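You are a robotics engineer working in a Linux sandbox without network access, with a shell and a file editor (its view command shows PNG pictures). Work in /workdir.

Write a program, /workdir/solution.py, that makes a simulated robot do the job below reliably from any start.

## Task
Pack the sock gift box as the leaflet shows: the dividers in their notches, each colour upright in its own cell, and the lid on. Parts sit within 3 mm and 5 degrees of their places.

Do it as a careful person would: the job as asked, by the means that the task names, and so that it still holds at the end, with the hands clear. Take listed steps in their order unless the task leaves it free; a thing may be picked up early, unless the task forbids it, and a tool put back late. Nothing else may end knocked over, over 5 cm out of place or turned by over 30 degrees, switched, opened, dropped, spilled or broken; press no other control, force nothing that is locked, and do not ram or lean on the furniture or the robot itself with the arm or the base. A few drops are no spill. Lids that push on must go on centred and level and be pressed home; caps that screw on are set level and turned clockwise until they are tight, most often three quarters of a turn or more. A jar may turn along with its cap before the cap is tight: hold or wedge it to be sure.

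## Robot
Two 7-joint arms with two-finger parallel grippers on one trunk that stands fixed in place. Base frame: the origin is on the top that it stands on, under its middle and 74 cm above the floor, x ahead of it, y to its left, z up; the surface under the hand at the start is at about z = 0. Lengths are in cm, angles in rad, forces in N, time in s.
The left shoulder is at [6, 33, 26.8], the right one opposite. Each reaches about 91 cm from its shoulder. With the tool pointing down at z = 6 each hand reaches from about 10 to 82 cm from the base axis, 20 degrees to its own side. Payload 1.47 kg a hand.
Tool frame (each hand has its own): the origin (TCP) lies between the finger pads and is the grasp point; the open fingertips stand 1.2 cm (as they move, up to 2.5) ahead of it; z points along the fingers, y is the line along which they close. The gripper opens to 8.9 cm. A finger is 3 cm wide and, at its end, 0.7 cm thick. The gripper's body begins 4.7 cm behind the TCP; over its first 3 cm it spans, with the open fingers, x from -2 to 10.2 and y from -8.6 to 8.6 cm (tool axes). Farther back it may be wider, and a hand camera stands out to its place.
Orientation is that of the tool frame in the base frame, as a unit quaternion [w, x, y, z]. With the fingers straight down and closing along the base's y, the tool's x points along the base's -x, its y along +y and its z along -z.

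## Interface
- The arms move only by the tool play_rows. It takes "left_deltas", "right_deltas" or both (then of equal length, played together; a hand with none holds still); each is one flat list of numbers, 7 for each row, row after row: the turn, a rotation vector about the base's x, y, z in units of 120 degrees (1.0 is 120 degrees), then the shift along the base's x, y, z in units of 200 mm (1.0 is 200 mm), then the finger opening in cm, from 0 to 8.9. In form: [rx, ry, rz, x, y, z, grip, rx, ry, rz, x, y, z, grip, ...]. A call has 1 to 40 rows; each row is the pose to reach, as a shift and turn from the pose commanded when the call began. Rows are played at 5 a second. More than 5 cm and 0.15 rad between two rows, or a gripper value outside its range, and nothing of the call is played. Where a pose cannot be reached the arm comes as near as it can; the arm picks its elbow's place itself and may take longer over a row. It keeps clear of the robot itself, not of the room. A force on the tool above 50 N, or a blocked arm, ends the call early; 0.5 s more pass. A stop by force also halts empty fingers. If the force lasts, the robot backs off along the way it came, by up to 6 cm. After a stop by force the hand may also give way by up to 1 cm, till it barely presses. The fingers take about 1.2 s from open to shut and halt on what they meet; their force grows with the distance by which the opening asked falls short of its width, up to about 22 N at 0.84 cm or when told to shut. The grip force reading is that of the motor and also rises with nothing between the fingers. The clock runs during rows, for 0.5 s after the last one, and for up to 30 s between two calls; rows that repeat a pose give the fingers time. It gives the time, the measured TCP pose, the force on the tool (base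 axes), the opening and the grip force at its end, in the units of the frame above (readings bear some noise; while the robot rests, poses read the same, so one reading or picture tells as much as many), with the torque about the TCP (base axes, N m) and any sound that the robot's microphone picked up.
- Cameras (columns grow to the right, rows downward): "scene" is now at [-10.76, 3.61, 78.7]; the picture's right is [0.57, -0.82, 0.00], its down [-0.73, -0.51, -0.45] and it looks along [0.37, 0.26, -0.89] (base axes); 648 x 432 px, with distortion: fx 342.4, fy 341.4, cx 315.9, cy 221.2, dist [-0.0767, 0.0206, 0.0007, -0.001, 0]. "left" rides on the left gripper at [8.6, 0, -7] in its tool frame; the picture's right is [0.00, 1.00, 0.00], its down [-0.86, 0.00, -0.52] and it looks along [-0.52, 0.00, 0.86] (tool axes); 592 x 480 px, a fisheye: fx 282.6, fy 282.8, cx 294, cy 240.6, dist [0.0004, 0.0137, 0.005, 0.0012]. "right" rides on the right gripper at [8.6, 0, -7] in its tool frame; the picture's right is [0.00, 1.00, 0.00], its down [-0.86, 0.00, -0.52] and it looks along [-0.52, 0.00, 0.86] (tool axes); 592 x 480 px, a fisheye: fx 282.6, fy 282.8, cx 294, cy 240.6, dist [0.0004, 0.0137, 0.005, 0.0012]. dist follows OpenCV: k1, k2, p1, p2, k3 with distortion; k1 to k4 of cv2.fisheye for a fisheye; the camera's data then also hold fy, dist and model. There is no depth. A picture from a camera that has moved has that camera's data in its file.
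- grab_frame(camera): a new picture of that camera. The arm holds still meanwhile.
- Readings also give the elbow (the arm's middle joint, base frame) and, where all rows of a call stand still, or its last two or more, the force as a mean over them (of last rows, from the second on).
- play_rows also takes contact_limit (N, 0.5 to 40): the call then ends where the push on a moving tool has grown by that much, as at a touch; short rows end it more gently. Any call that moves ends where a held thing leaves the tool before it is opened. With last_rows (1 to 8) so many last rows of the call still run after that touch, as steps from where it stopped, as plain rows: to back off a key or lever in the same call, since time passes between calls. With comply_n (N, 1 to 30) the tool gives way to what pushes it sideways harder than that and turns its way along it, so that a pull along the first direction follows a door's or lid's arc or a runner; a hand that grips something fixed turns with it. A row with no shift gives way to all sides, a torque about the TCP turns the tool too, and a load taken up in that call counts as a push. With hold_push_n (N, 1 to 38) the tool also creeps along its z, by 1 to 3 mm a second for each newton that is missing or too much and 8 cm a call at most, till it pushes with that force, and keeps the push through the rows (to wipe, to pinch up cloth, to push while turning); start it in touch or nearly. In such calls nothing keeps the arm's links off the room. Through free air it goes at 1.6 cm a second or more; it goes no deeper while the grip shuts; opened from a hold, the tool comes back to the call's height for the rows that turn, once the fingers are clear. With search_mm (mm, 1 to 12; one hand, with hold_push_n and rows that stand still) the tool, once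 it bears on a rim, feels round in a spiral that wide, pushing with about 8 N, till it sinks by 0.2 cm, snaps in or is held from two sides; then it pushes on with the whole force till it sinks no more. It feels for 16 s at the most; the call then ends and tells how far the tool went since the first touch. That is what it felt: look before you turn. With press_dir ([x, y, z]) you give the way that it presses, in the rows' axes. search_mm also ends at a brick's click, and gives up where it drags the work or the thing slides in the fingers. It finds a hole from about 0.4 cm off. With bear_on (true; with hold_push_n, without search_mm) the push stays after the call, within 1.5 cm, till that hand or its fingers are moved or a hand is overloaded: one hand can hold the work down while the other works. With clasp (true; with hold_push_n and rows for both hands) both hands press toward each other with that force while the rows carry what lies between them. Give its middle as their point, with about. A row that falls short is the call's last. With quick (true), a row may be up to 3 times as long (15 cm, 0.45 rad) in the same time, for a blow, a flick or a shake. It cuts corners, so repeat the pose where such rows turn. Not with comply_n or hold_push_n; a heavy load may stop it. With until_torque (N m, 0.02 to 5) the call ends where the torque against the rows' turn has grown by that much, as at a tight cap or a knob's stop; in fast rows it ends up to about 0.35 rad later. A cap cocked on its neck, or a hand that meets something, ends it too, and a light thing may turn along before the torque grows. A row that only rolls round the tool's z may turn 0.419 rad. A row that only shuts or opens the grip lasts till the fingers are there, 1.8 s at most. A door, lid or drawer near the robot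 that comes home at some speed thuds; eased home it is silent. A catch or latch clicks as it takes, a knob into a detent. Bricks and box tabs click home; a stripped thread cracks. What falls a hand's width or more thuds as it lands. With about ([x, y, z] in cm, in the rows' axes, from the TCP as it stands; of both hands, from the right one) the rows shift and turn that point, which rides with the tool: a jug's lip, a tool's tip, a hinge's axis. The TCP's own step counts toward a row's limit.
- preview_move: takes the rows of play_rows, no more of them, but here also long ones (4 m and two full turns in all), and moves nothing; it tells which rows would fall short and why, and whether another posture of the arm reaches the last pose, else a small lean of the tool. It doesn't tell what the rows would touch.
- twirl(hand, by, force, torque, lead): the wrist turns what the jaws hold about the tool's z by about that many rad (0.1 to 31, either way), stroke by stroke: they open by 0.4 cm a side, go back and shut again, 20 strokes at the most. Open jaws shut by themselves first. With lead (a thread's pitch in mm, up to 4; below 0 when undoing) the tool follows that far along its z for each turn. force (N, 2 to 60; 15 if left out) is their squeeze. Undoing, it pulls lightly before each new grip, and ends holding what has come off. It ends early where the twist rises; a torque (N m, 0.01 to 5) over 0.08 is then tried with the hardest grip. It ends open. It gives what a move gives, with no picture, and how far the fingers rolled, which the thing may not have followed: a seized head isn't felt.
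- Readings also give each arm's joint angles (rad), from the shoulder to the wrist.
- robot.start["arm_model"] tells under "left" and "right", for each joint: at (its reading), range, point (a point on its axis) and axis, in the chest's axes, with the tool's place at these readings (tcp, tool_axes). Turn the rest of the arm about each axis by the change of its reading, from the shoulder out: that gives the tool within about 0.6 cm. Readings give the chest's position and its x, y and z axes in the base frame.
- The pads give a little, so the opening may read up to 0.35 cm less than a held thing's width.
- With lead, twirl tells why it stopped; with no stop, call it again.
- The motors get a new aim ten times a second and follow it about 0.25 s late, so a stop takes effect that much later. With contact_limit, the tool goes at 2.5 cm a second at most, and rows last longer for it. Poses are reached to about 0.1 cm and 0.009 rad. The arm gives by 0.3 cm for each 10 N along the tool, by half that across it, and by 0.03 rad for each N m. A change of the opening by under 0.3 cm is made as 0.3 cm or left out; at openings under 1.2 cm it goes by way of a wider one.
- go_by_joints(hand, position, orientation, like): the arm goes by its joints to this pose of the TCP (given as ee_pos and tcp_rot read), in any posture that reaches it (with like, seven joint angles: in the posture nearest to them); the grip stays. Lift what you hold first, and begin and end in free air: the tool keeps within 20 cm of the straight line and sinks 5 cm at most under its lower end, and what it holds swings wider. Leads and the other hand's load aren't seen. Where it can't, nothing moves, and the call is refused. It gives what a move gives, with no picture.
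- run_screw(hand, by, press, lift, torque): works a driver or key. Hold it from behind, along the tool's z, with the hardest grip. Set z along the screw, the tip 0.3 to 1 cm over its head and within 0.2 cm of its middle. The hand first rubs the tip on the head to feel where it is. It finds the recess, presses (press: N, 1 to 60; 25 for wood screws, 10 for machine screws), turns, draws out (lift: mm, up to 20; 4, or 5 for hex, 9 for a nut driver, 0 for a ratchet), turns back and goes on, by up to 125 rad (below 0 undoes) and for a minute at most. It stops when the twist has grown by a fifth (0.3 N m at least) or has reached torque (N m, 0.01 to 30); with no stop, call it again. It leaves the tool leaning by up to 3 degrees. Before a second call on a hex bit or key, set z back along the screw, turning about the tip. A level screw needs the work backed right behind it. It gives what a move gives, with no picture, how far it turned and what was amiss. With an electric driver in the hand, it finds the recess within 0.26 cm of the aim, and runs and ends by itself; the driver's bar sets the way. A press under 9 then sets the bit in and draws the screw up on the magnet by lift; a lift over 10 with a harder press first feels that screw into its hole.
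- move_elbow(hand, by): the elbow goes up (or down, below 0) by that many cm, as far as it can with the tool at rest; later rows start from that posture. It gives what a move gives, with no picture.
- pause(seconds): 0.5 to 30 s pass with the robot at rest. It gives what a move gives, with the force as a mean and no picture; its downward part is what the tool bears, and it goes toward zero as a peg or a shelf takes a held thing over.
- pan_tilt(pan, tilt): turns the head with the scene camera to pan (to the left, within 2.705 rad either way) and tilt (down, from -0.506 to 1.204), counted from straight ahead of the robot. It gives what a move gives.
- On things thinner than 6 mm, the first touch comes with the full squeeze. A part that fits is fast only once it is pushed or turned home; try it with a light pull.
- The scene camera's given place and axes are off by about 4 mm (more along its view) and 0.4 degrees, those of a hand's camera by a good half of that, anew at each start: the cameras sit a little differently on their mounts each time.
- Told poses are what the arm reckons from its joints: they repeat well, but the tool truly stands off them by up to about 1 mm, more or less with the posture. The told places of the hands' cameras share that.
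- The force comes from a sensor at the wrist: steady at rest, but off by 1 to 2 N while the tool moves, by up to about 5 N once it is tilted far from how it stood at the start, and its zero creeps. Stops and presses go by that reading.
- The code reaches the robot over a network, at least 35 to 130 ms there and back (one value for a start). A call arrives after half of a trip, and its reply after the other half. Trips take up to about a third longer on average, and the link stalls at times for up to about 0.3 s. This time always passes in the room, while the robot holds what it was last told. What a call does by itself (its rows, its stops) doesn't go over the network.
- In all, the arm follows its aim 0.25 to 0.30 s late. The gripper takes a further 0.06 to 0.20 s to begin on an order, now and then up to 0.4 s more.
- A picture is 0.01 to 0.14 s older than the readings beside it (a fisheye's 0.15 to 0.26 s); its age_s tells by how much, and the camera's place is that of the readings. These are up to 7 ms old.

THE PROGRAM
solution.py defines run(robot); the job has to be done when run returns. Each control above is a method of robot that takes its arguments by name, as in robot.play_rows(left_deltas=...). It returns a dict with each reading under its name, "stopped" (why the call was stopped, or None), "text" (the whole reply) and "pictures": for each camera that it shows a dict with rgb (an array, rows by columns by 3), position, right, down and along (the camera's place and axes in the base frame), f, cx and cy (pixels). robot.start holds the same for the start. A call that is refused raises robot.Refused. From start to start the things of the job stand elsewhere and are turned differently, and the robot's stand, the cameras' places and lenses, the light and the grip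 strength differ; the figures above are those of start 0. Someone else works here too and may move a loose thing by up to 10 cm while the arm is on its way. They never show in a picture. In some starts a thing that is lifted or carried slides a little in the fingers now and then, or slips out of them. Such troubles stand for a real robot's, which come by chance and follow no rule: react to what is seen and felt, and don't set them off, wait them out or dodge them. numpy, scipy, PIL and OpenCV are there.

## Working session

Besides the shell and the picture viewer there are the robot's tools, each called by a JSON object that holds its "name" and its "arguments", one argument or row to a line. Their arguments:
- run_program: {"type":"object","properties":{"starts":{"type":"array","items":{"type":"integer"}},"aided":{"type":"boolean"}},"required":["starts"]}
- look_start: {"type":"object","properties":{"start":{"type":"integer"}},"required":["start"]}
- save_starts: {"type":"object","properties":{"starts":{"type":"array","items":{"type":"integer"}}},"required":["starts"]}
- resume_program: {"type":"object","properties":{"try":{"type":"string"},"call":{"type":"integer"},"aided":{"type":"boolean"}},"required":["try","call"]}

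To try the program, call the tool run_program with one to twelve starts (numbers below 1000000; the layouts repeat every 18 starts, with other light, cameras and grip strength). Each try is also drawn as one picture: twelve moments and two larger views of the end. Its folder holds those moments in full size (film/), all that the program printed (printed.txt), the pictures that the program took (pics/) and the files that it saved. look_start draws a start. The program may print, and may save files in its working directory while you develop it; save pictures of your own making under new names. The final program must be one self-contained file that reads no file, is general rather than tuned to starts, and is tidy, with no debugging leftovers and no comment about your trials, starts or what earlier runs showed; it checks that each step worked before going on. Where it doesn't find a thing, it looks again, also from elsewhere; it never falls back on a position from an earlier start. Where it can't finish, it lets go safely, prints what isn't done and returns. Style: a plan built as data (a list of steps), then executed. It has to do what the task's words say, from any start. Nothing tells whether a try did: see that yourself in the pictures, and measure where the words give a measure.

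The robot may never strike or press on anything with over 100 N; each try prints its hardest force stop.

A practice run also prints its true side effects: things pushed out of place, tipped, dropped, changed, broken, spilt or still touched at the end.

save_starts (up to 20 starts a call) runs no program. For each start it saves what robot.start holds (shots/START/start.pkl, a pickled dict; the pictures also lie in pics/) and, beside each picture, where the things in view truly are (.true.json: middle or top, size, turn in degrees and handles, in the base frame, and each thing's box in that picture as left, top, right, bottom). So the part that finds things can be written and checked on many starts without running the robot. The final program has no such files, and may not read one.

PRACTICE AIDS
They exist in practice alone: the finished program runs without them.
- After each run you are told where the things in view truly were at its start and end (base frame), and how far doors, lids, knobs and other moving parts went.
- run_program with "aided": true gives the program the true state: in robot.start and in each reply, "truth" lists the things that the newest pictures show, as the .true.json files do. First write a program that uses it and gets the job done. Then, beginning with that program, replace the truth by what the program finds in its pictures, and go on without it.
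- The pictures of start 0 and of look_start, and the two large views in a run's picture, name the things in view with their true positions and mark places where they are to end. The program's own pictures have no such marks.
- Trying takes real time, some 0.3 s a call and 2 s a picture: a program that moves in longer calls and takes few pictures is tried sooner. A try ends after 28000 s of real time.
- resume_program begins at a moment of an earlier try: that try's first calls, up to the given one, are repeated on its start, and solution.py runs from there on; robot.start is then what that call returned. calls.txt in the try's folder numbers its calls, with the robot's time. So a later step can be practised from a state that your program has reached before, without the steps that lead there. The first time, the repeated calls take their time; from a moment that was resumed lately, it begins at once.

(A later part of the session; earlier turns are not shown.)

```bash
cd /workdir; ls; wc -l src/*.py; cat build.sh; cat final.py
```

```text
build.sh
dev
final.py
final_v1.py
out
pics
runs
shots
solution.py
src
src_v1
src_v2
src_v3
src_v4
src_v5
src_v6
src_v7
src_v8
start0
  247 src/a_core.py
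  168 src/b_fit.py
  497 src/c_parts.py
  163 src/d_arm.py
  666 src/e_pack.py
   57 src/z_dev.py
 1798 total
cat src/a_core.py src/b_fit.py src/c_parts.py src/d_arm.py src/e_pack.py $1 src/z_dev.py > solution.py
# builds the final solution.py: sources without the development notes
import re,ast,sys
src=''.join(open(f'src/{n}.py').read() for n in 'a_core b_fit c_parts d_arm e_pack'.split())
out=[l for l in src.split('\n') if not re.match(r'\s*(if .*: )?note[(.]',l)]
text='\n'.join(out); ast.parse(text); assert not re.search(r'\bnote[(.]',text)
open(sys.argv[1] if len(sys.argv)>1 else 'solution.py','w').write(text); print(len(out),'lines; longest',max(map(len,out)))
```

```bash
cd /workdir; cat src/a_core.py src/b_fit.py
```

```text
"""Packs the sock gift box as its leaflet shows: the long divider, the three short ones, eight rolls by colour, and the lid.

Every part is found in the pictures and measured again just before it is gripped. Over the box it is measured in the
hand, together with the box, then lowered by touch, and checked in its seat. A step that fails looks afresh and tries
again; a part that has slipped is sought from several sides and stood up from hand to hand.

Lengths are in cm, angles in rad, and poses are 4 x 4 matrices in the base frame."""

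import itertools

import cv2
import numpy as np
from scipy.ndimage import uniform_filter
from scipy.signal import detrend
from scipy.spatial.transform import Rotation

# ---------------------------------------------------------------- geometry

X, Y, Z = np.eye(3)


def unit(v):
    return v / np.maximum(np.linalg.norm(v, axis=-1, keepdims=True), 1e-9)


def wrap(angle, period=2 * np.pi):
    return (angle + period / 2) % period - period / 2


def pose(shift=(0, 0, 0), turn=(0, 0, 0)):
    """A 4 x 4 pose from a shift and a rotation vector."""
    T = np.eye(4)
    T[:3, :3] = cv2.Rodrigues(np.array(turn, float))[0]
    T[:3, 3] = shift
    return T


def flat(x, y, z=0.0, yaw=0.0):
    return pose((x, y, z), (0, 0, yaw))


def inverse(T):
    return np.linalg.inv(T)


def place(T, points):
    return np.asarray(points, float) @ T[:3, :3].T + T[:3, 3]


def place_all(poses, points):
    """The points as each of many poses places them."""
    return points @ poses[:, :3, :3].transpose(0, 2, 1) + poses[:, None, :3, 3]


def changed(T, frame, changes):
    """T shifted and turned in that frame by each row of `changes`."""
    steps = np.tile(np.eye(4), (len(changes), 1, 1))
    steps[:, :3, 3], steps[:, :3, :3] = changes[:, :3], Rotation.from_rotvec(changes[:, 3:]).as_matrix()
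    return frame @ steps @ inverse(frame) @ T


def turn_of(T):
    return Rotation.from_matrix(T[:3, :3]).as_rotvec()


def yaw_of(T):
    return np.arctan2(T[1, 0], T[0, 0])


def tilt_of(T):
    """The angle between T's z axis and straight up."""
    return np.arccos(np.clip(T[2, 2], -1, 1))


def raised(T, by):
    return pose((0, 0, by)) @ T


def backed(T, by):
    return T @ pose((0, 0, -by))


def apart(A, B):
    """Distance (cm) and angle (rad) between two poses."""
    return np.linalg.norm(A[:3, 3] - B[:3, 3]), np.linalg.norm(turn_of(A @ inverse(B)))


def turned_alike(A, B):
    return (A[:3, :3] * B[:3, :3]).sum() > 1 + 2 * np.cos(0.4)


def between(A, B, share):
    change = inverse(A) @ B
    return A @ pose(share * change[:3, 3], share * turn_of(change))


def tool_down(x, y, z, heading=0.0, lean=0.0):
    """Fingers down; the hand camera looks along the heading, and the fingers lean that way."""
    return flat(x, y, z, heading) @ pose(turn=(0, np.pi - lean, 0))


def level_grid(height, step, centre=(25, 20), half=(33, 56)):
    """Points of a level plane, by default over the table in front of the robot; rows run along x, columns along y."""
    xs, ys = (c + step * np.arange(-round(h / step), round(h / step) + 1) for c, h in zip(centre, half))
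    return np.stack(np.meshgrid(xs, ys, [height], indexing="ij"), -1)[:, :, 0]


GROUND = level_grid(0, 1)


def on_map(values, points):
    """What a map laid out like GROUND holds under these points."""
    cells = np.int32(np.round(points[:, :2] - GROUND[0, 0, :2]))
    return values[tuple(np.clip(cells, 0, np.subtract(values.shape, 1)).T)]


# ------------------------------------------------------------ the hand (cm, tool frame)

WIDE = 8.9      # the widest opening
WRIST = 25.0    # how far the wrist lies behind the grasp point
CLEAR = 17.0    # at this height of the grasp point, the fingers pass over everything


def lattice(*axes):
    return np.array(list(itertools.product(*axes)), float)


def fingertip(opening):
    return 2.5 - 1.3 * (max(opening, 0) / WIDE) ** 2.5


def finger_pieces(opening):
    """Points on the convex pieces of both fingers: tip, shank and link."""
    tip, inner, across = fingertip(opening), opening / 2, (-1.5, 0, 1.5)
    pieces = [lattice(across, (inner, inner + 0.7), (tip, tip - 0.9, tip - 1.7)),
              lattice(across, (inner, inner + 1.15), (tip - 1.7, tip - 3.3, tip - 5)),
              np.vstack([lattice(across, (inner + 0.3, inner + 1.9), [tip - 4.5]),
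                         lattice(across, (inner + 0.3, max(5.5, inner + 4)), [-4.7])])]
    return [piece * [1, side, 1] for piece in pieces for side in (1, -1)]


HAND_BODY = np.vstack([lattice((-2, 2), (-8.6, -4, 0, 4, 8.6), (-4.7, -7.7)), lattice((6, 10.2), (-2.5, 2.5), (-4.7, -9)),
                       lattice((-4, 4), (-4, 4), (-10, -17, -WRIST))])


# ------------------------------------------------------------------ pictures


class Eye:
    """What is learnt about one camera: how it sits on its mount and how it shows the table."""

    def __init__(self):
        self.mount = np.zeros(6)
        self.table = None


class View:
    """One picture. Its colours are taken relative to the table's, which cancels light and colour cast."""

    def __init__(self, picture, eye, fingers=()):
        self.lens, self.eye, self.on_hand = picture, eye, picture["model"] == "fisheye"
        self.told = np.eye(4)
        axes = np.array([picture["right"], picture["down"], picture["along"]], float).T
        self.told[:3, :3] = Rotation.from_matrix(axes).as_matrix()
        self.told[:3, 3] = picture["position"]
        raw = cv2.GaussianBlur(picture["rgb"].astype(np.float32), (0, 0), 0.6) + 1
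        self.shows = self._unhidden(raw.shape[:2], fingers)
        self.rgb = raw / self._table_colour(raw)
        self.tone = self._tone(self.rgb)
        bright = np.log(self.rgb.sum(-1))
        self.relief = (bright - cv2.GaussianBlur(bright, (0, 0), 3)) * self.shows

    def _unhidden(self, shape, fingers):
        """1 where the picture shows the room, 0 where it shows the camera's own hand or the rim of its lens."""
        shows = np.ones(shape, np.float32)
        for piece in fingers:
            cv2.fillConvexPoly(shows, cv2.convexHull(np.int32(self.project(piece).round())), 0)
        if self.on_hand:
            rows, columns = np.indices(shape)
            shows[np.hypot(columns - self.lens["cx"], rows - self.lens["cy"]) > 1.08 * self.lens["f"]] = 0
            shows[rows > self.lens["cy"] + 0.6 * self.lens["f"]] = 0
        return cv2.erode(shows, np.ones((7, 7)), borderValue=0)

    @staticmethod
    def _tone(rgb):
        """Log ratios red : green and green : blue, and log brightness."""
        r, g, b = np.moveaxis(np.log(rgb), -1, 0)
        return np.stack([r - g, g - b, (r + g + b) / 3], -1)

    def _table_colour(self, raw):
        eye = self.eye
        seen = self.at(raw, level_grid(0, 0.5, (28, 20), (26, 46))).reshape(-1, 3)
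        seen = seen[seen.min(1) > 8]
        hue = self._tone(seen)[:, :2]
        if eye.table is None:
            browns = np.arange(0.12, 0.6, 0.02)
            count = cv2.GaussianBlur(np.histogram2d(*hue.T, bins=[browns, browns])[0], (0, 0), 1)
            commonest = browns[list(np.unravel_index(count.argmax(), count.shape))] + 0.01
            eye.table = np.median(seen[np.abs(hue - commonest).max(1) < 0.05], 0)
        bare = seen[np.abs(hue - self._tone(eye.table)[:2]).max(1) < 0.06]
        gain = np.median(bare.sum(1)) / eye.table.sum() if len(bare) > 200 else 1.0
        return (eye.table * gain).astype(np.float32)

    def camera(self, mount=None):
        mount = self.eye.mount if mount is None else mount
        return self.told @ pose(mount[:3], mount[3:])

    def position(self):
        return self.camera()[:3, 3]

    def project(self, points, camera=None):
        camera = self.camera() if camera is None else camera
        x, y, z = np.moveaxis((points - camera[:3, 3]) @ camera[:3, :3], -1, 0)
        lens = self.lens
        k = lens["dist"]
        if lens["model"] == "fisheye":
            r = np.maximum(np.hypot(x, y), 1e-9)
            t = np.minimum(np.arctan2(r, z), 1.5)
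            s = t * (1 + t ** 2 * (k[0] + t ** 2 * (k[1] + t ** 2 * (k[2] + t ** 2 * k[3])))) / r
            u, v = x * s, y * s
        else:
            a, b = x / np.maximum(z, 1e-3), y / np.maximum(z, 1e-3)
            r2 = np.minimum(a * a + b * b, 3.0)
            s = 1 + r2 * (k[0] + r2 * (k[1] + r2 * k[4]))
            u = a * s + 2 * k[2] * a * b + k[3] * (r2 + 2 * a * a)
            v = b * s + k[2] * (r2 + 2 * b * b) + 2 * k[3] * a * b
        return np.stack([lens["f"] * u + lens["cx"], lens["fy"] * v + lens["cy"]], -1)

    @staticmethod
    def sample(image, pixels):
        grid = np.clip(pixels, -9, 2000).astype(np.float32)
        grid = grid.reshape(-1, pixels.shape[-2], 2)
        out = cv2.remap(image, grid, None, cv2.INTER_LINEAR)
        return out.reshape(pixels.shape[:-1] + image.shape[2:])

    def at(self, image, points):
        """The image's values where these points of the room show."""
        return self.sample(image, self.project(points))

    def from_above(self, image, height, step):
        """The image laid onto the level plane at that height."""
        return self.at(image, level_grid(height, step))

    def like(self, colour):
        """How well each pixel matches a colour, from 0 to 1."""
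        mean, spread = TONES[colour]
        return self.shows * np.exp(-(((self.tone - np.float32(mean)) / np.float32(spread)) ** 2).sum(-1) ** 2 / 4)


# -------------------------------------------------- fitting outlines to pictures
# An outline is an array (n, 3, 3): points on edges, each with a neighbour along
# its edge and a neighbour just outside the face that the edge bounds.


def edge(a, b, outward, step=0.35):
    a, b = np.array(a, float), np.array(b, float)
    n = max(2, int(np.linalg.norm(b - a) / step))
    points = a + (np.arange(n)[:, None] + 0.5) / n * (b - a)
    return np.stack([points, points + 0.05 * unit(b - a), points + 0.05 * np.array(outward, float)], 1)


def strip(a, b, width, step=0.35):
    """Both long edges of a level strip."""
    a, b = np.array(a, float), np.array(b, float)
    side = np.cross(Z, unit(b - a))
    return np.concatenate([edge(a + s * width / 2 * side, b + s * width / 2 * side, s * side, step) for s in (1, -1)])


def crosswise(outline):
    """Which points lie on edges that do not run along x."""
    return np.abs(outline[:, 1, 0] - outline[:, 0, 0]) < 0.01


class Evidence:
    """An outline in one picture. `model(x)` gives the outline in the base frame and the camera's pose
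    for the unknowns x. The grey `field` falls across the edges, by `contrast` at least."""

    def __init__(self, view, field, model, contrast=0.12):
        self.view, self.field, self.model, self.contrast = view, field, model, contrast

    def seek(self, x, reach):
        """Looks for each edge within `reach` pixels of where x puts it."""
        at, along, out = np.moveaxis(self.view.project(*self.model(x)), 1, 0)
        along = unit(along - at)
        normal = along[:, ::-1] * [1, -1]
        self.normal = normal * np.where(((out - at) * normal).sum(1) < 0, -1, 1)[:, None]
        steps = np.arange(-reach - 1.5, reach + 1.6, 0.5)
        line = at[:, None] + steps[:, None] * self.normal[:, None]
        values = sum(self.view.sample(self.field, line + s * along[:, None]) for s in (-1, 0, 1)) / 3
        fall, steps = values[:, :-4] - values[:, 4:], steps[2:-2]
        peak = (fall[:, 1:-1] >= fall[:, :-2]) & (fall[:, 1:-1] > fall[:, 2:])
        strength = peak * np.minimum(fall[:, 1:-1], 4 * self.contrast)
        best = (strength / (1 + (steps[1:-1] / reach) ** 2)).argmax(1) + 1
        before, top, after = (fall[np.arange(len(at)), best + d] for d in (-1, 0, 1))
        offset = steps[best] + 0.25 * np.clip((after - before) / np.maximum(2 * top - before - after, 1e-6), -1, 1)
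        self.inside = self.view.sample(self.view.shows, at) > 0.5
        self.found = self.inside & (strength[np.arange(len(at)), best - 1] > self.contrast)
        self.marks = at + offset[:, None] * self.normal

    def misses(self, x):
        outline, camera = self.model(x)
        return ((self.view.project(outline[:, 0], camera) - self.marks) * self.normal).sum(1)

    def hits(self, x):
        return self.found & (np.abs(self.misses(x)) < 1.0)


def fit(evidence, spread, reaches=(7, 4, 2, 2), start=None):
    """The unknowns that lay all outlines onto their edges; `spread` is how far from zero each may well be."""
    spread = np.array(spread, float)
    x = np.zeros(len(spread)) if start is None else np.array(start, float)
    for reach in reaches:
        for e in evidence:
            e.seek(x, reach)
        found = np.concatenate([e.found for e in evidence])
        misses = lambda x: np.concatenate([e.misses(x) for e in evidence])[found]
        r = misses(x)
        slope = np.stack([(misses(x + d) - r) / 1e-4 for d in 1e-4 * np.eye(len(x))], 1)
        step = np.zeros(len(x))
        for scale in reach * np.array([0.6, 0.4, 0.3, 0.25, 0.25]):
            weighted = slope.T / (1 + ((r + slope @ step) / scale) ** 2) ** 2
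            step = -np.linalg.solve(weighted @ slope + np.diag(spread ** -2), weighted @ r + x / spread ** 2)
        x = x + step
    return x


def align(edges, views, guess, frame, spread, starts=((0,) * 6,), reach=9):
    """The pose near the guess that suits the pictures best, and how well they bear it out, from 0 to 1.

    The pose may shift and turn in `frame` by about `spread`. `edges(view, pose)` gives an outline and its field,
    which is searched within `reach` pixels."""
    free = np.flatnonzero(spread)
    basis, spread = np.eye(6)[free], np.array(spread)[free]

    def moved(x):
        change = x @ basis
        return frame @ pose(change[:3], change[3:]) @ inverse(frame) @ guess

    def evidence_in(view, outline, field):
        return Evidence(view, field, lambda x: (place(moved(x), outline), view.camera()), 0.1)

    shown = [edges(view, guess) for view in views]
    evidence = [evidence_in(view, *both) for view, both in zip(views, shown)]
    across = np.concatenate([crosswise(outline) for outline, _ in shown])
    results = []
    for start in starts:
        x = fit(evidence[:1], spread, [r for r in (9, 5) if r <= reach], basis @ start)
        x = fit(evidence, spread, [r for r in (6, 4, 3, 2, 2) if r <= reach], x)
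        hits, inside = np.concatenate([e.hits(x) for e in evidence]), np.concatenate([e.inside for e in evidence])
        sides, ends = (hits[m].sum() / max(inside[m].sum(), least) for m, least in ((~across, 20), (across, 8)))
        results.append((sides + ends / 2, moved(x), min(sides, 2.2 * ends) if across.any() else sides))
    return max(results, key=lambda result: result[0])[1:]


def sweep(score, guess, frame, spans, steps):
    """The best pose and its score, on a grid of shifts and turns in that frame and then on finer ones round the best."""
    counts, steps = np.round(np.divide(spans, steps)), np.array(steps, float)
    for _ in range(3):
        poses = changed(guess, frame, lattice(*(step * np.arange(-n, n + 1) for n, step in zip(counts, steps))))
        scores = score(poses)
        guess, counts, steps = poses[scores.argmax()], np.minimum(counts, 3), steps / 2.5
    return guess, scores.max()


def evolve(score, poses):
    """The best pose and its score, found by scattering ever closer round the best of a crowd of poses."""
    chance = np.random.default_rng(0)
    for reach in np.tile(np.geomspace(0.8, 0.04, 12), 2):
        best = poses[np.argsort(score(poses))[-40:]]
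        changes = chance.normal(size=(800, 6)) * chance.random((800, 6)) * reach * [2, 1, 1, 0.8, 0.25, 0.25]
        changes[:, 1] += changes[:, 3] * chance.choice([-1.9, 0, 1.9], 800)    # some roll round an edge
        poses = np.concatenate([best, np.repeat(best, 20, 0) @ changed(np.eye(4), np.eye(4), changes)])
    scores = score(poses)
    return poses[scores.argmax()], scores.max()


def search(layers, free, pattern, size, step, yaws):
    """The best match of a pattern in images laid out by View.from_above, as a pose on the table and a score.

    Only what a map marks as `free` counts. `pattern(u, v)` gives, for each image, its weights at points of
    its own frame within `size` of its middle."""
    layers = [layer * cv2.resize(np.float32(free), layer.shape[::-1]) for layer in layers]
    gx, gy, _ = np.moveaxis(level_grid(0, step, (0, 0), (size, size)), -1, 0)
    places, matches = level_grid(0, step).reshape(-1, 3), []
    for yaw in yaws:
        c, s = np.cos(yaw), np.sin(yaw)
        score = sum(cv2.filter2D(np.float32(layer), -1, np.float32(kernel), borderType=cv2.BORDER_CONSTANT)
                    for layer, kernel in zip(layers, pattern(c * gx + s * gy, c * gy - s * gx)))
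        matches.append((flat(*places[score.argmax()], yaw), score.max()))
    return max(matches, key=lambda match: match[1])


def share(mask):
    """Weights that take the mean over a mask."""
    return mask / max(mask.sum(), 1e-6)


def off_rectangle(u, v, half_u, half_v):
    """Distance outside a rectangle, negative inside."""
    du, dv = np.abs(u) - half_u, np.abs(v) - half_v
    return np.hypot(np.maximum(du, 0), np.maximum(dv, 0)) + np.minimum(np.maximum(du, dv), 0)


def likeness(samples, reference):
    """How closely each set of samples (points by channels) follows the reference, from 0 to 1."""
    a, b = samples - samples.mean(-2, keepdims=True), unit(reference - reference.mean())
    return np.linalg.norm(b @ a, axis=-1) / np.sqrt((a * a).sum((-1, -2)) + 1e-6)


def thin_lines(view, field, height, step):
    """Where the field stands out in lines up to about 6 mm wide, seen from above."""
    fine = view.from_above(field, height, step / 3)
    lines = cv2.morphologyEx(fine, cv2.MORPH_TOPHAT, cv2.getStructuringElement(cv2.MORPH_ELLIPSE, (9, 9)))
    lines = cv2.dilate(np.clip(lines / 0.45, 0, 1), np.ones((3, 3)))
    return cv2.resize(lines, level_grid(height, step).shape[1::-1], interpolation=cv2.INTER_AREA)
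```

```bash
cd /workdir; cat src/c_parts.py
```

```text
# --------------------------------------------------------------- the parts (cm)
# Each part's frame lies in the middle of its underside, x along its length. The box's y points away from the robot.
# A shape is (half length, half width, rounding, height); a solid is a pose with a shape.

PITCH, FLOOR, SHOULDER, RIM = 5.8, 0.4, 3.0, 4.4    # cell spacing; heights of the floor, the red wall and the liner
BOX_SHAPE, SLOT_SHAPE = (12.25, 6.45, 0, RIM), (5, 1.7, 0, 1.7)    # a slot is the rack's piece round one divider
HALF_TURNS = [flat(0, 0), flat(0, 0, 0, np.pi)]
LEANS = (0, 0.26, -0.26)
SLIDES = [(0, 0, down, 0, tilt, 0) for down in (0, 0.45) for tilt in (0, 0.09, -0.09, 0.2, -0.2)]    # in the tool's frame

COLOURS = ("red", "orange", "yellow", "green", "white", "blue", "pink", "purple")    # back row, then front row, from the left

# Colours relative to the table: middle and spread of View.tone.
TONES = {
    "red": ((0.85, -0.23, -0.45), (0.28, 0.16, 0.9)),
    "orange": ((0.43, 0.5, -0.1), (0.16, 0.22, 0.8)),
    "yellow": ((-0.06, 0.8, 0.0), (0.11, 0.3, 0.8)),
    "green": ((-0.72, 0.22, -0.3), (0.3, 0.25, 1.0)),
    "white": ((-0.21, -0.18, 0.5), (0.1, 0.11, 0.7)),
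    "blue": ((-0.52, -0.72, -0.3), (0.25, 0.3, 1.0)),
    "pink": ((0.24, -0.39, 0.25), (0.18, 0.16, 0.8)),
    "purple": ((0.12, -0.84, -0.35), (0.22, 0.28, 1.0)),
    "liner": ((0.03, 0.4, 0.45), (0.14, 0.2, 0.45)),
    "floor": ((0.92, -0.13, -0.15), (0.25, 0.18, 0.8)),
    "ribbon": ((0.02, 0.6, 0.4), (0.11, 0.24, 0.5)),
    "card": ((-0.16, -0.1, 0.6), (0.1, 0.13, 0.6)),
}

RIM_OUTLINE = np.concatenate(
    [strip([c - 2.3, s * 5.85, RIM], [c + 2.3, s * 5.85, RIM], 0.4) for s in (1, -1) for c in (-8.7, -2.9, 2.9, 8.7)] +
    [strip([s * 11.65, c - 2.3, RIM], [s * 11.65, c + 2.3, RIM], 0.4) for s in (1, -1) for c in (-2.9, 2.9)])


def clearance(points, solids):
    """Distance of each point from the nearest solid, negative inside it."""
    distance = np.full(points.shape[:-1], np.inf)
    for T, (half_u, half_v, rounding, height) in solids:
        u, v, w = np.moveaxis(place(inverse(T), points), -1, 0)
        beside = off_rectangle(u, v, half_u, half_v) - rounding
        distance = np.minimum(distance, off_rectangle(np.maximum(beside + 50, 0), w - height / 2, 50, height / 2))
    return distance


def nearest_colour(tone):
    """Which of the rolls' colours a tone is. Sheen may wash a colour out towards white."""
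    hues, washed = np.array([TONES[name][0][:2] for name in COLOURS]), np.linspace(-0.2, 0.4, 7)[:, None, None]
    return COLOURS[np.linalg.norm(hues + washed * (TONES["white"][0][:2] - hues) - tone[:2], axis=-1).min(0).argmin()]


def lies(T):
    return tilt_of(T) > 0.9


def level_change(T, x):
    return T @ flat(x[0], x[1], 0, x[2])


def arc(radius, z, start, end):
    """Points on a level arc between two angles in degrees."""
    return np.array([(radius * np.cos(a), radius * np.sin(a), z) for a in np.radians(np.linspace(start, end, 7))])


def in_sight(view, points, solids):
    """Which of the points those solids do not hide."""
    rays = points + np.geomspace(0.01, 0.8, 24)[:, None, None] * (view.position() - points)
    return clearance(rays, solids).min(0) > 0.1


class Box:
    """The box, measured by its liner's rim and by the dividers among its `contents`."""

    def __init__(self):
        self.pose, self.contents = None, []

    def solid(self):
        return self.pose, BOX_SHAPE

    def walls(self):
        return ([(self.pose @ flat(0, s * 6.05), (12.25, 0.4, 0, RIM)) for s in (1, -1)] +
                [(self.pose @ flat(s * 11.85, 0), (0.4, 6.45, 0, RIM)) for s in (1, -1)])

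    def holds(self, T):
        return clearance(raised(T, 1)[None, :3, 3], [self.solid()])[0] < 0

    def refine(self, view, guess, covers=()):
        """Its pose near the guess, or None. `covers` are solids that may hide some of it."""
        tops = [place(part.seat, part.top) for part in self.contents if isinstance(part, Divider)]
        covers = [*covers, *(solid for part in self.contents for solid in part.covers(guess @ part.seat))]
        outline = np.concatenate([RIM_OUTLINE, *tops])
        outline = outline[in_sight(view, place(guess, outline[:, 0]), covers)]
        rim = Evidence(view, view.rgb[..., 1], lambda x: (place(level_change(guess, x), outline) + x[3] * Z, view.camera()))
        kinds, best, most = [crosswise(outline), ~crosswise(outline)], None, 50
        for shift in sorted(level_grid(0, 0.9, (0, 0), (1.8, 1.8)).reshape(-1, 3), key=np.linalg.norm):
            x = fit([rim], [1, 1, 0.1, 0.03 if view.eye.mount.any() else 0.5], (10, 7, 4, 2, 2), [*shift, 0])
            hits = rim.hits(x)
            support = min(hits[kind].sum() / max(rim.inside[kind].sum(), 30) for kind in kinds)
            if hits.sum() > most and support > 0.4:
                best, most = level_change(guess, x), hits.sum() + 3
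                note("    box [%.2f]" % support, x[:2])
                if support > 0.8:
                    break
        return best

    def find(self, view, covers=()):
        def pattern(u, v):
            d = off_rectangle(u, v, 11.65, 5.85)
            return share(np.abs(d) < 0.4) - share(np.abs(d - 1.6) < 0.4), 0.3 * (share(d < -1) - share(np.abs(d - 2.5) < 0.5))

        gold = view.like("liner") * view.rgb[..., 1]
        layers = thin_lines(view, gold, RIM, 0.4), view.from_above(view.like("floor"), RIM, 0.4)
        guess, score = search(layers, [[1]], pattern, 16.5, 0.4, np.radians(np.arange(-180, 0, 2.5)))
        return self.refine(view, guess, covers) if score > 0.2 else None

    def see(self, view, covers=()):
        """Its pose in that view, even if it has been moved, or None."""
        found = None if self.pose is None else self.refine(view, self.pose, covers)
        return self.find(view, covers) if found is None else found


class Part:
    """Something to pack. `seat` is its place in the box, `pose` where it is, if that is known, else `near` may tell about where.

    Each kind gives its shape, its `width` between the fingers, the openings to take it and to `release` it,
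    its heights over the seat to `carry` it and for the last look (`approach`), the `turns` that leave it the same,
    the `pushes` (N) that seat it and the `nudges` to try where it does not go in. Its `grips` for the way to its seat,
    and the left hand's `lying_grips`, are (cost, tool pose in its own frame); with `end_grip` the right hand takes it over."""

    turns, lying_grips, relay_grips, carry, contrast = HALF_TURNS, (), (), 7.4, 0.5

    def __init__(self, name, seat):
        self.name, self.seat, self.pose, self.near = name, seat, None, None

    def lose(self, near):
        self.pose, self.near = None, near[:3, 3]

    def fallen(self, T):
        """Whether in that pose it has to be set up again before it can go to its seat."""
        return lies(T)

    def passed_on(self, T):
        """Whether from that pose it may have to go from hand to hand."""
        return lies(T)

    def covers(self, T):
        """The solids with which, in that pose, it hides the box."""
        return []

    def entry(self, grip, troubles=0):
        """The poses over its seat through which it goes in."""
        return [flat(0, 0, RIM + 0.4 - self.seat[2, 3])]

    def at_grip(self, view, guess):
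        """Its pose between the open fingers, or None if it is not there."""
        return guess

    def seated(self, views, seat):
        """Its pose near its seat, or None."""
        return self.refine(views[0], seat)

    def confirmed(self, views, guesses):
        """Its pose near one of the guesses if two views agree on it, which shows that the height is right; else None."""
        for guess in guesses:
            found = [T for T in (self.refine(view, guess) for view in views) if T is not None]
            for A, B in itertools.combinations(found, 2):
                if apart(A, B)[0] < 0.5:
                    return A
        return None

    def showing(self, view, others):
        """Where its colour shows: one image for the points `inside` and one for those `outside`."""
        return [view.like(self.colour)] * 2

    def facing(self, poses, eye):
        """The poses mirrored so that the eye lies on the positive side of each axis."""
        signs = np.sign(np.einsum("nij,ni->nj", poses[:, :3, :3], eye - poses[:, :3, 3]) + 1e-9)
        return poses * np.column_stack([signs, np.ones(len(poses))])[:, None]

    def seek(self, views, site, free, others):
        """Its pose, however it may lie, from several views of a site, or None. It is where a map is `free` and `others` are not.

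        Seen `facing`, one of the sets of points `inside` shows its colour and none of the sets `outside` does; they count
        from its middle. It may be hidden in a `few` of the views."""
        fields = [[cv2.GaussianBlur(image, (0, 0), 0.8) for image in self.showing(view, others)] for view in views]
        few = max(0, len(views) - 3) * 2 // 3
        room = np.array([level_grid(z, 0.25, site[:2], (20, 20)) for z in np.arange(0.2, 13, 0.4)])
        shown = np.sort([view.at(images[0], room) for view, images in zip(views, fields)], 0)[few] > 0.4
        points, rarity = room[shown], 1 / uniform_filter(np.float32(shown), (9, 15, 15))[shown]
        rarity *= on_map(free, points) & (clearance(points, others) > 0.3)
        if np.count_nonzero(rarity) < 30:
            return None

        def contrasts(poses):
            for view, images in zip(views, fields):
                faced = self.facing(poses, view.position())
                yield np.subtract(*(np.max([view.at(image, place_all(faced, points)).mean(1) for points in sets], 0)
                                    for image, sets in zip(images, (self.inside, self.outside))))

        def score(poses):
            contrast, core = np.sort(list(contrasts(poses)), 0)[few:].mean(0), place_all(poses, self.core)
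            return (contrast - (clearance(core, others) < 0.1).mean(1) - np.maximum(0, -core[..., 2].min(1)) +
                    0.05 * np.abs(poses[:, 2, 2]))

        chance, count = np.random.default_rng(0), 12000
        first, second = chance.choice(points, (2, 20 * count), p=rarity / rarity.sum())
        close = np.argsort(np.linalg.norm(second - first, axis=1) > 2 * np.abs(self.inside[0]).max(), kind="stable")[:count]
        first, (dx, dy, dz) = first[close], (second - first)[close].T
        angles = np.column_stack([np.arctan2(dy, dx), -np.arctan2(dz, np.hypot(dx, dy)) * chance.random(count),
                                  chance.uniform(-np.pi, np.pi, count)])
        poses = np.tile(np.eye(4), (count, 1, 1))
        poses[:, :3, :3] = Rotation.from_euler("ZYX", angles).as_matrix()
        poses[:, :3, 3] = first - np.einsum("nij,nj->ni", poses[:, :3, :3], chance.choice(self.inside[0], count))
        middle, contrast = evolve(score, poses)
        note("    seek %.2f" % contrast, len(points), np.ravel(list(contrasts(middle[None]))))
        clearest = [views[k] for k in np.argsort(np.ravel(list(contrasts(middle[None]))))[few:]]
        return self.settled(clearest, middle) if contrast > self.contrast else None

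    def in_hand(self, views, guess, tool):
        """Its pose between the fingers, where it may have slid since it was taken, or None."""
        found, support = align(self.edges, views, guess, tool, [0.5, 0.03, 0.5, 0, 0.1, 0.005], SLIDES)
        note("    support %.2f" % support)
        return found if support > 0.4 else None


class Divider(Part):
    HEIGHT, RACK_FLOOR = 3.8, 1.2
    width, opening, release, carry, approach, pushes, contrast = 0.3, 2.2, 2.0, 9, 4.8, (4, 7), 0.55
    nudges = [(0.1, 0.1), (-0.1, -0.1), (0.1, -0.1), (-0.1, 0.1)]

    def __init__(self, name, seat, length):
        super().__init__(name, seat)
        self.length, self.shape = length, (length / 2, 0.15, 0, self.HEIGHT)
        self.top = np.concatenate([strip([c - 2.4, 0, self.HEIGHT], [c + 2.4, 0, self.HEIGHT], 0.3, 0.25)
                                   for c in np.arange(3 - length / 2, length / 2 - 2, PITCH)])
        # A short one is held off its middle, where it crosses the long one.
        offsets = {0: 0.2, -2: 0, 2: 0.5, -4: 0.5, 4: 0.8} if length > 3 * PITCH else {2.9: 0, 3.7: 0.3, -2.9: 1, -3.7: 1.2}
        self.grips = [(cost, tool_down(offset, 0, 4.2, 0, lean)) for offset, cost in offsets.items() for lean in LEANS]
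        self.grips += [(cost + 3, tool_down(offset, 0, 5.2)) for offset, cost in offsets.items()]
        self.lying_grips = self.edge_grips({0: 0, -0.36: 1, -0.18: 2}, (0, 0.3, 0.6))
        self.relay_grips = [(0, tool_down(1.2 - length / 2, 0, 4.2))]
        self.end_grip = tool_down(-length / 2, 0, self.HEIGHT / 2, np.pi, -np.pi / 2)
        half, along = length / 2, np.linspace(0.3 - length / 2, length / 2 - 0.3, 12)
        self.core = lattice(along[::3], [0], (-1.5, 1.5))
        top, face = lattice(np.linspace(0.3 - half, half - 0.3, 30), [0], [1.9]), lattice(along, [0.15], (-1.6, 0, 1.6))
        self.inside = [np.vstack([top, face[::7]]), face]    # the face of an upright one lies in shade
        self.outside = [lattice(along, [-0.45], [2.2]), lattice(along, [0.45], [-2.2]),
                        *(lattice([end, 1.03 * end], [0], (0, 1.9)) for end in (half + 0.4, -half - 0.4))]

    def edge_grips(self, offsets, leans):
        """One that lies flat is taken by its edges."""
        return [(cost, pose((offset * self.length, 0, 1.9), (roll, 0, 0)) @ backed(tool_down(0, 0, 0, 0, lean), 2.2))
                for offset, cost in offsets.items() for roll in (np.pi / 2, -np.pi / 2) for lean in leans]

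    def any_grips(self, T):
        """Grips that only serve to lift it out of a bad place."""
        offsets = {0: 0, 0.18: 0.5, -0.18: 0.5, 0.36: 0.5, -0.36: 0.5}
        if lies(T):
            return self.edge_grips(offsets, (0, 0.3, -0.3, 0.6, -0.6))
        return [(cost, tool_down(offset * self.length, 0, z)) for offset, cost in offsets.items() for z in (4.2, 5.2)]

    def passed_on(self, T):
        return tilt_of(T) > 0.1

    def entry(self, grip, troubles=0):
        """One end goes in first, aslant, and leans on the red wall, which leaves the other end room.
        That is the end farther from the grip, unless this has failed twice."""
        side = (-1 if grip[0, 3] > 0 else 1) * (-1) ** (troubles // 2)
        corner = flat(side * self.length / 2, 0)
        return [corner @ pose((side * x, 0, z), (0, side * tilt, 0)) @ inverse(corner) for x, z, tilt in (
            (-0.27, 4.4, 0.14), (-0.27, 1.6, 0.14), (0.26, 1.6, 0.14), (0.45, 2.2, 0), (0.35, 2.2, 0))]

    @staticmethod
    def card(view):
        return view.like("card") * np.clip(view.rgb[..., 2] * 1.5 - 1.8, 0, 1)

    def showing(self, view, others):
        """The other dividers' top edges do not speak for it, and nothing of them speaks against it."""
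        card = self.card(view)
        tops, bodies = np.zeros((2, *card.shape), np.uint8)
        for T, (half, _, _, height) in others:
            if height == self.HEIGHT:
                top, foot = (np.int32(view.project(place(T, lattice(np.linspace(-half, half, 9), [0], [z]))).round()) for z in (height, 0))
                cv2.polylines(tops, [top], False, 1, 9)
                cv2.fillPoly(bodies, [np.vstack([top, foot[::-1]])], 1)
        return np.where(tops, cv2.morphologyEx(card, cv2.MORPH_OPEN, np.ones((9, 9))), card), np.where(tops | bodies, 0, card)

    def settled(self, views, middle):
        """Its pose from that of its middle. If its face is in shade, it stands upright; if it lies, its slots tell which edge is the top."""
        def slots(T):
            points = lattice((-PITCH, 0, PITCH), [0], (2.6, 3, 3.4)) if self.length > 3 * PITCH else lattice([0], [0], (0.4, 0.8, 1.2))
            return min(np.mean([view.at(view.rgb[..., 2], place(T, points + x * X)) for view in views]) for x in np.arange(-0.4, 0.5, 0.1))

        both = [backed(middle @ pose(turn=(roll, 0, 0)), self.HEIGHT / 2) for roll in (0, np.pi)]
        face_on = [unit(place(inverse(middle), view.position()))[1] ** 2 for view in views]
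        lit = np.average([view.at(self.card(view), place(middle, self.inside[1])).mean() for view in views], weights=face_on) > 0.6
        leans = lit and tilt_of(min(both, key=tilt_of)) > 0.25
        guess = min(both, key=slots if lit and lies(min(both, key=tilt_of)) else tilt_of)
        if not leans:
            guess = self.rolled(guess, -np.arctan(guess[2, 1] / guess[2, 2]), self.HEIGHT)
        spread = [0.5, 0.5, 0.5, 0.1 * leans, 0.1, 0.1]
        found, support = max((align(self.edges, views, guess, backed(guess, -self.HEIGHT), spread, reach=reach) for reach in (3, 9)),
                             key=lambda result: result[1])
        note("    support %.2f" % support, lit)
        found = found if support > 0.5 else guess
        return self.rolled(found, np.arctan(found[2, 2] / found[2, 1]), self.HEIGHT / 2) if abs(found[2, 2]) < 0.17 else found

    @staticmethod
    def rolled(T, angle, height):
        """The pose turned round its length, at that height."""
        return backed(backed(T, -height) @ pose(turn=(angle, 0, 0)), height)

    def edges(self, view, T):
        """The top edge without the long one's notches, and the edges that bound it in this view."""
        eye, h, half = place(inverse(T), view.position()), self.HEIGHT, self.length / 2
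        side = 0.15 * np.sign(eye[1])
        outline = [self.top]
        if abs(eye[1]) > 3:
            outline.append(edge([-half, side, 0], [half, side, 0], -Z, 0.25))
        for s in (1, -1):
            y, z = (-side, 0) if s * eye[0] > half else (side, h)
            outline.append(edge([s * half, -0.08, z], [s * half, 0.08, z], s * X, 0.019))
            if abs(eye[1]) > 3:
                outline.append(edge([s * half, y, 0.2], [s * half, y, h - 0.3], s * X, 0.25))
        return np.concatenate(outline), 2 * (view.rgb[..., 2] / 2) ** 1.75

    def refine(self, view, guess, least=0.3):
        """Its pose near the guess, at that height and tilt, or None."""
        def top(view, T):
            outline, field = self.edges(view, T)
            return outline[(outline[:, 0, 2] == self.HEIGHT) | (np.abs(outline[:, 0, 1]) < 0.1)], view.rgb[..., 1]

        starts = lattice((0, 0.9, -0.9), *[[0]] * 4, (0, 0.06, -0.06))
        found, support = align(top, [view], guess, guess, [1, 0.5, 0, 0, 0, 0.05], starts)
        note("    top %.2f" % support)
        return found if support > least else None

    def seated(self, views, seat):
        """The notches hide its ends, so only its top is measured."""
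        found, support = align(lambda view, T: (self.top, view.rgb[..., 2]), views, seat, seat, [0, 0.1, 0.3, 0, 0.05, 0.01], SLIDES[:3])
        note("    support %.2f" % support)
        return found if support > 0.4 else None

    def find(self, view, free):
        """A divider of this length that stands in the rack."""
        def pattern(u, v):
            on, beside = np.exp(-(v / 0.3) ** 2), np.abs(np.abs(v) - 1.2) < 0.25
            along, beyond = np.abs(u) < self.length / 2, np.abs(np.abs(u) - self.length / 2 - 1.7) < 1.3
            return [share(on * along) - 0.7 * share(beside & along) - 0.9 * share(on * beyond)]

        lines = thin_lines(view, view.rgb[..., 2], self.RACK_FLOOR + self.HEIGHT, 0.33)
        guess, score = search([lines], free, pattern, self.length / 2 + 3.2, 0.33, np.radians(np.arange(-180, 0, 50 / self.length)))
        return self.refine(view, raised(guess, self.RACK_FLOOR), 0.55) if score > 0.35 else None


class Roll(Part):
    """A sock roll. It is told by its colour and measured by the spiral on its top."""

    RADIUS, HEIGHT = 2.4, 6.2
    TOP = np.array([p for p in level_grid(HEIGHT, 0.16, (0, 0), (2, 2)).reshape(-1, 3) if np.hypot(p[0], p[1]) < 1.75])
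    SPIRAL = np.exp(1j * (2 * np.pi * np.hypot(TOP[:, 0], TOP[:, 1]) / 0.59 - np.arctan2(TOP[:, 1], TOP[:, 0])))
    shape, width, opening, release, approach, pushes = (0, 0, RADIUS, HEIGHT), 4.8, 7.2, 5.7, 7.0, (5,)
    nudges = [(0.3, 0), (-0.3, 0), (0, 0.3), (0, -0.3)]
    turns, contrast = [flat(0, 0, 0, angle) for angle in np.radians(np.arange(0, 360, 15))], 0.4
    grips = [(0, tool_down(0, 0, 6.5, 0, lean)) for lean in LEANS]
    relay_grips = [(cost, tool_down(-0.7 * np.sin(lean), 0, z, 0, lean))
                   for z, cost in ((5, 0), (6.7, 1)) for lean in (0, 0.35, -0.35, 0.7, -0.7)]
    lying_grips = [(0, tool_down(-0.7, 0, 2, 0, np.pi / 2))]
    end_grip = tool_down(0, 0, 6.5)
    core = lattice([0], [0], (-2, 0, 2))
    inside = [np.vstack([arc(1.9, 3.1, 0, 360), arc(0.9, 3.1, 0, 360), *(arc(2.3, z, -70, 70) for z in (2.4, 1.3, -1.5, -2.5))])]
    outside = [np.vstack([arc(2.8, 3.3, 90, 270), arc(2.8, -3.3, -90, 90), lattice([0], (2.8, -2.8), (-2.5, -1.5, 1.5, 2.5))])]

    def __init__(self, colour, seat):
        super().__init__(f"{colour} roll", seat)
        self.colour, self.top_relief = colour, None

    def fallen(self, T):
        return tilt_of(T) > 0.1 or T[2, 3] > 1

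    def covers(self, T):
        return [(T, self.shape)]

    def any_grips(self, T):
        """Grips that only serve to lift it out of a bad place: from straight above, across its middle."""
        middle, heading = place(T, self.HEIGHT / 2 * Z), np.arctan2(T[1, 2], T[0, 2])
        return [(2 * k, inverse(T) @ tool_down(*middle + up * Z, heading + turn)) for k, up in enumerate((0.7, 1.5, 2.3)) for turn in (0, np.pi)]

    def facing(self, poses, eye):
        """Also spun round its axis, so that x points towards the eye."""
        poses = super().facing(poses, eye)
        x, y, _ = np.einsum("nij,ni->jn", poses[:, :3, :3], eye - poses[:, :3, 3])
        return poses @ changed(np.eye(4), np.eye(4), np.outer(np.arctan2(y, x), [0, 0, 0, 0, 0, 1]))

    def settled(self, views, middle):
        """Its pose from that of its middle, with its y level."""
        axis = middle[:3, 2] * np.sign(middle[2, 2])
        turned = flat(*middle[:3, 3], np.arctan2(axis[1], axis[0])) @ pose(turn=(0, np.arccos(min(axis[2], 1)), 0))
        found = backed(turned, self.HEIGHT / 2)
        if middle[2, 3] < 2.8 and tilt_of(found) > 1.2:
            return flat(*middle[:2, 3], self.RADIUS, yaw_of(found)) @ backed(pose(turn=(0, np.pi / 2, 0)), self.HEIGHT / 2)
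        return found

    def spiral_match(self, view, poses):
        seen = view.at(view.relief, place_all(poses, self.TOP))
        seen -= seen.mean(1, keepdims=True)
        return np.abs(seen @ self.SPIRAL) / np.sqrt(len(self.SPIRAL) / 2 * (seen ** 2 + 1e-5).sum(1))

    def refine(self, view, guess):
        """Its pose near the guess, at that height and tilt, or None."""
        found, score = sweep(lambda poses: self.spiral_match(view, poses), guess, guess,
                             (2.4, 2.4, 0, 0, 0, 0), (0.12, 0.12, 1, 1, 1, 1))
        tone = np.median(view.at(view.tone, place(found, self.TOP)), 0)
        colour = nearest_colour(tone)
        note("    spiral", round(score, 2), colour, tone)
        return found if score > 0.5 and colour == self.colour else None

    def find(self, view, free):
        """Where its colour shows as a disc."""
        def pattern(u, v):
            return [share(np.hypot(u, v) < 2.1) - share(np.abs(np.hypot(u, v) - 3.3) < 0.5)]

        guess, score = search([view.from_above(view.like(self.colour), self.HEIGHT, 0.25)], free, pattern, 4, 0.25, [0])
        if score < 0.3:
            return None
        return self.refine(view, guess) if view.on_hand else guess

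    def at_grip(self, view, guess):
        """Of a lying one, the camera sees one end; the spiral tells whether that is its top."""
        if lies(guess):
            away, facing = sorted((guess, guess @ pose((0, 0, self.HEIGHT), (0, np.pi, 0))),
                                  key=lambda T: T[:3, 2] @ (view.position() - T[:3, 3]))
            return away if self.refine(view, facing) is None else facing
        found = self.refine(view, guess)
        self.top_relief = None if found is None else view.at(view.relief, place(found, self.TOP))
        return found

    def in_hand(self, views, guess, tool):
        """Matches its top with the picture from before it was taken, and its side with where the paper band runs."""
        view, eye = views[0], place(inverse(guess), views[0].position())
        bearing = np.degrees(np.arctan2(eye[1], eye[0]))
        side = np.vstack([arc(self.RADIUS, 3.02 + z, bearing - 34, bearing + 34) for z in np.linspace(-1.6, 1.6, 27)])
        paper = np.clip(0.5 + (0.85 - np.abs(side[:, 2] - 3.02)) / 0.3, 0, 1)

        def match(poses):
            return (likeness(view.at(view.relief, place_all(poses, self.TOP))[..., None], self.top_relief) +
                    likeness(detrend(view.at(view.tone, place_all(poses, side))[..., :2], axis=1), paper)) / 2

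        sight = pose(place(guess, self.HEIGHT * Z))
        across = unit(np.cross(tool[:3, 1], sight[:3, 3] - view.position()))
        sight[:3, :3] = np.column_stack([across, tool[:3, 1], np.cross(across, tool[:3, 1])])
        found, score = sweep(match, guess, sight, (1.2, 0, 1.05, 0, 0.24, 0), (0.1, 1, 0.15, 1, 0.03, 1))
        note("    match", round(score, 2))
        return found if score > 0.55 else None


class Lid(Part):
    """The clear lid. It is measured by its ribbon and held by its bow."""

    TOP, colour = 4.4, "ribbon"
    shape, width, opening, release, approach, pushes = (12.2, 6.4, 0, TOP), 4.0, 7.0, 6.5, 4.4, (4, 10)
    nudges = [(0.2, 0), (-0.2, 0), (0, 0.2), (0, -0.2)]
    grips = [(3 * abs(turn), tool_down(0, 0, 6.9, np.pi / 2 + turn)) for turn in (0, 0.6, -0.6, 1.2, -1.2)]
    core = lattice((-10, 10), (-5, 5), [0])
    inside = [np.vstack([lattice((-11.6, -9, -6, -3.5, 3.5, 6, 9, 11.6), (-0.3, 0.3), [0]), lattice((-0.3, 0.3), (-5.8, -3.5, 3.5, 5.8), [0])])]
    outside = [np.vstack([lattice((-11.6, -8, -4, 4, 8, 11.6), (-1, 1), [0]), lattice((-1, 1), (-5.8, -4, 4, 5.8), [0])])]

    def covers(self, T):
        return [(T, (12.3, 0.7, 0, self.TOP)), (T, (0.7, 6.5, 0, self.TOP)), (raised(T, self.TOP), (0, 0, 2.2, 3))]

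    def settled(self, views, middle):
        """Its pose from that of its ribbon's crossing."""
        guess = backed(min((middle @ pose(turn=(roll, 0, 0)) for roll in (0, np.pi)), key=tilt_of), self.TOP)
        found, support = align(self.edges, views, guess, guess, [0.5, 0.5, 0.5, 0.1, 0.1, 0.1])
        return found if support > 0.45 else None

    def edges(self, view, T):
        z = self.TOP
        outline = [piece for s in (1, -1) for piece in (
            strip([s * 3.2, 0, z], [s * 11.8, 0, z], 1.2), edge([s * 12.25, -0.45, z], [s * 12.25, 0.45, z], s * X, 0.08),
            strip([0, s * 2.8, z], [0, s * 6.1, z], 1.2, 0.2), edge([-0.45, s * 6.45, z], [0.45, s * 6.45, z], s * Y, 0.08))]
        return np.concatenate(outline), view.rgb[..., 1] - view.rgb[..., 2]

    def refine(self, view, guess):
        """Its pose near the guess, at that height and tilt, or None."""
        found, support = align(self.edges, [view], guess, guess, [1, 1, 0.03, 0, 0, 0.1], lattice(*[(0, 0.9, -0.9)] * 2, *[[0]] * 4))
        return found if support > 0.45 else None

    def find(self, view, free):
        def pattern(u, v):
            d = np.minimum(off_rectangle(u, v, 12, 0), off_rectangle(u, v, 0, 6.2))
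            away = np.hypot(u, v) > 3.5
            return [0.8 * share(d < 0.55) + 0.2 * share(np.hypot(u, v) < 1.8) - share(away & (np.abs(d - 1.5) < 0.4))]

        gold = view.from_above(view.like(self.colour), self.TOP, 0.4)
        guess, score = search([gold], free, pattern, 14.5, 0.4, np.radians(np.arange(-180, 0, 3)))
        return self.refine(view, guess) if score > 0.3 else None
```

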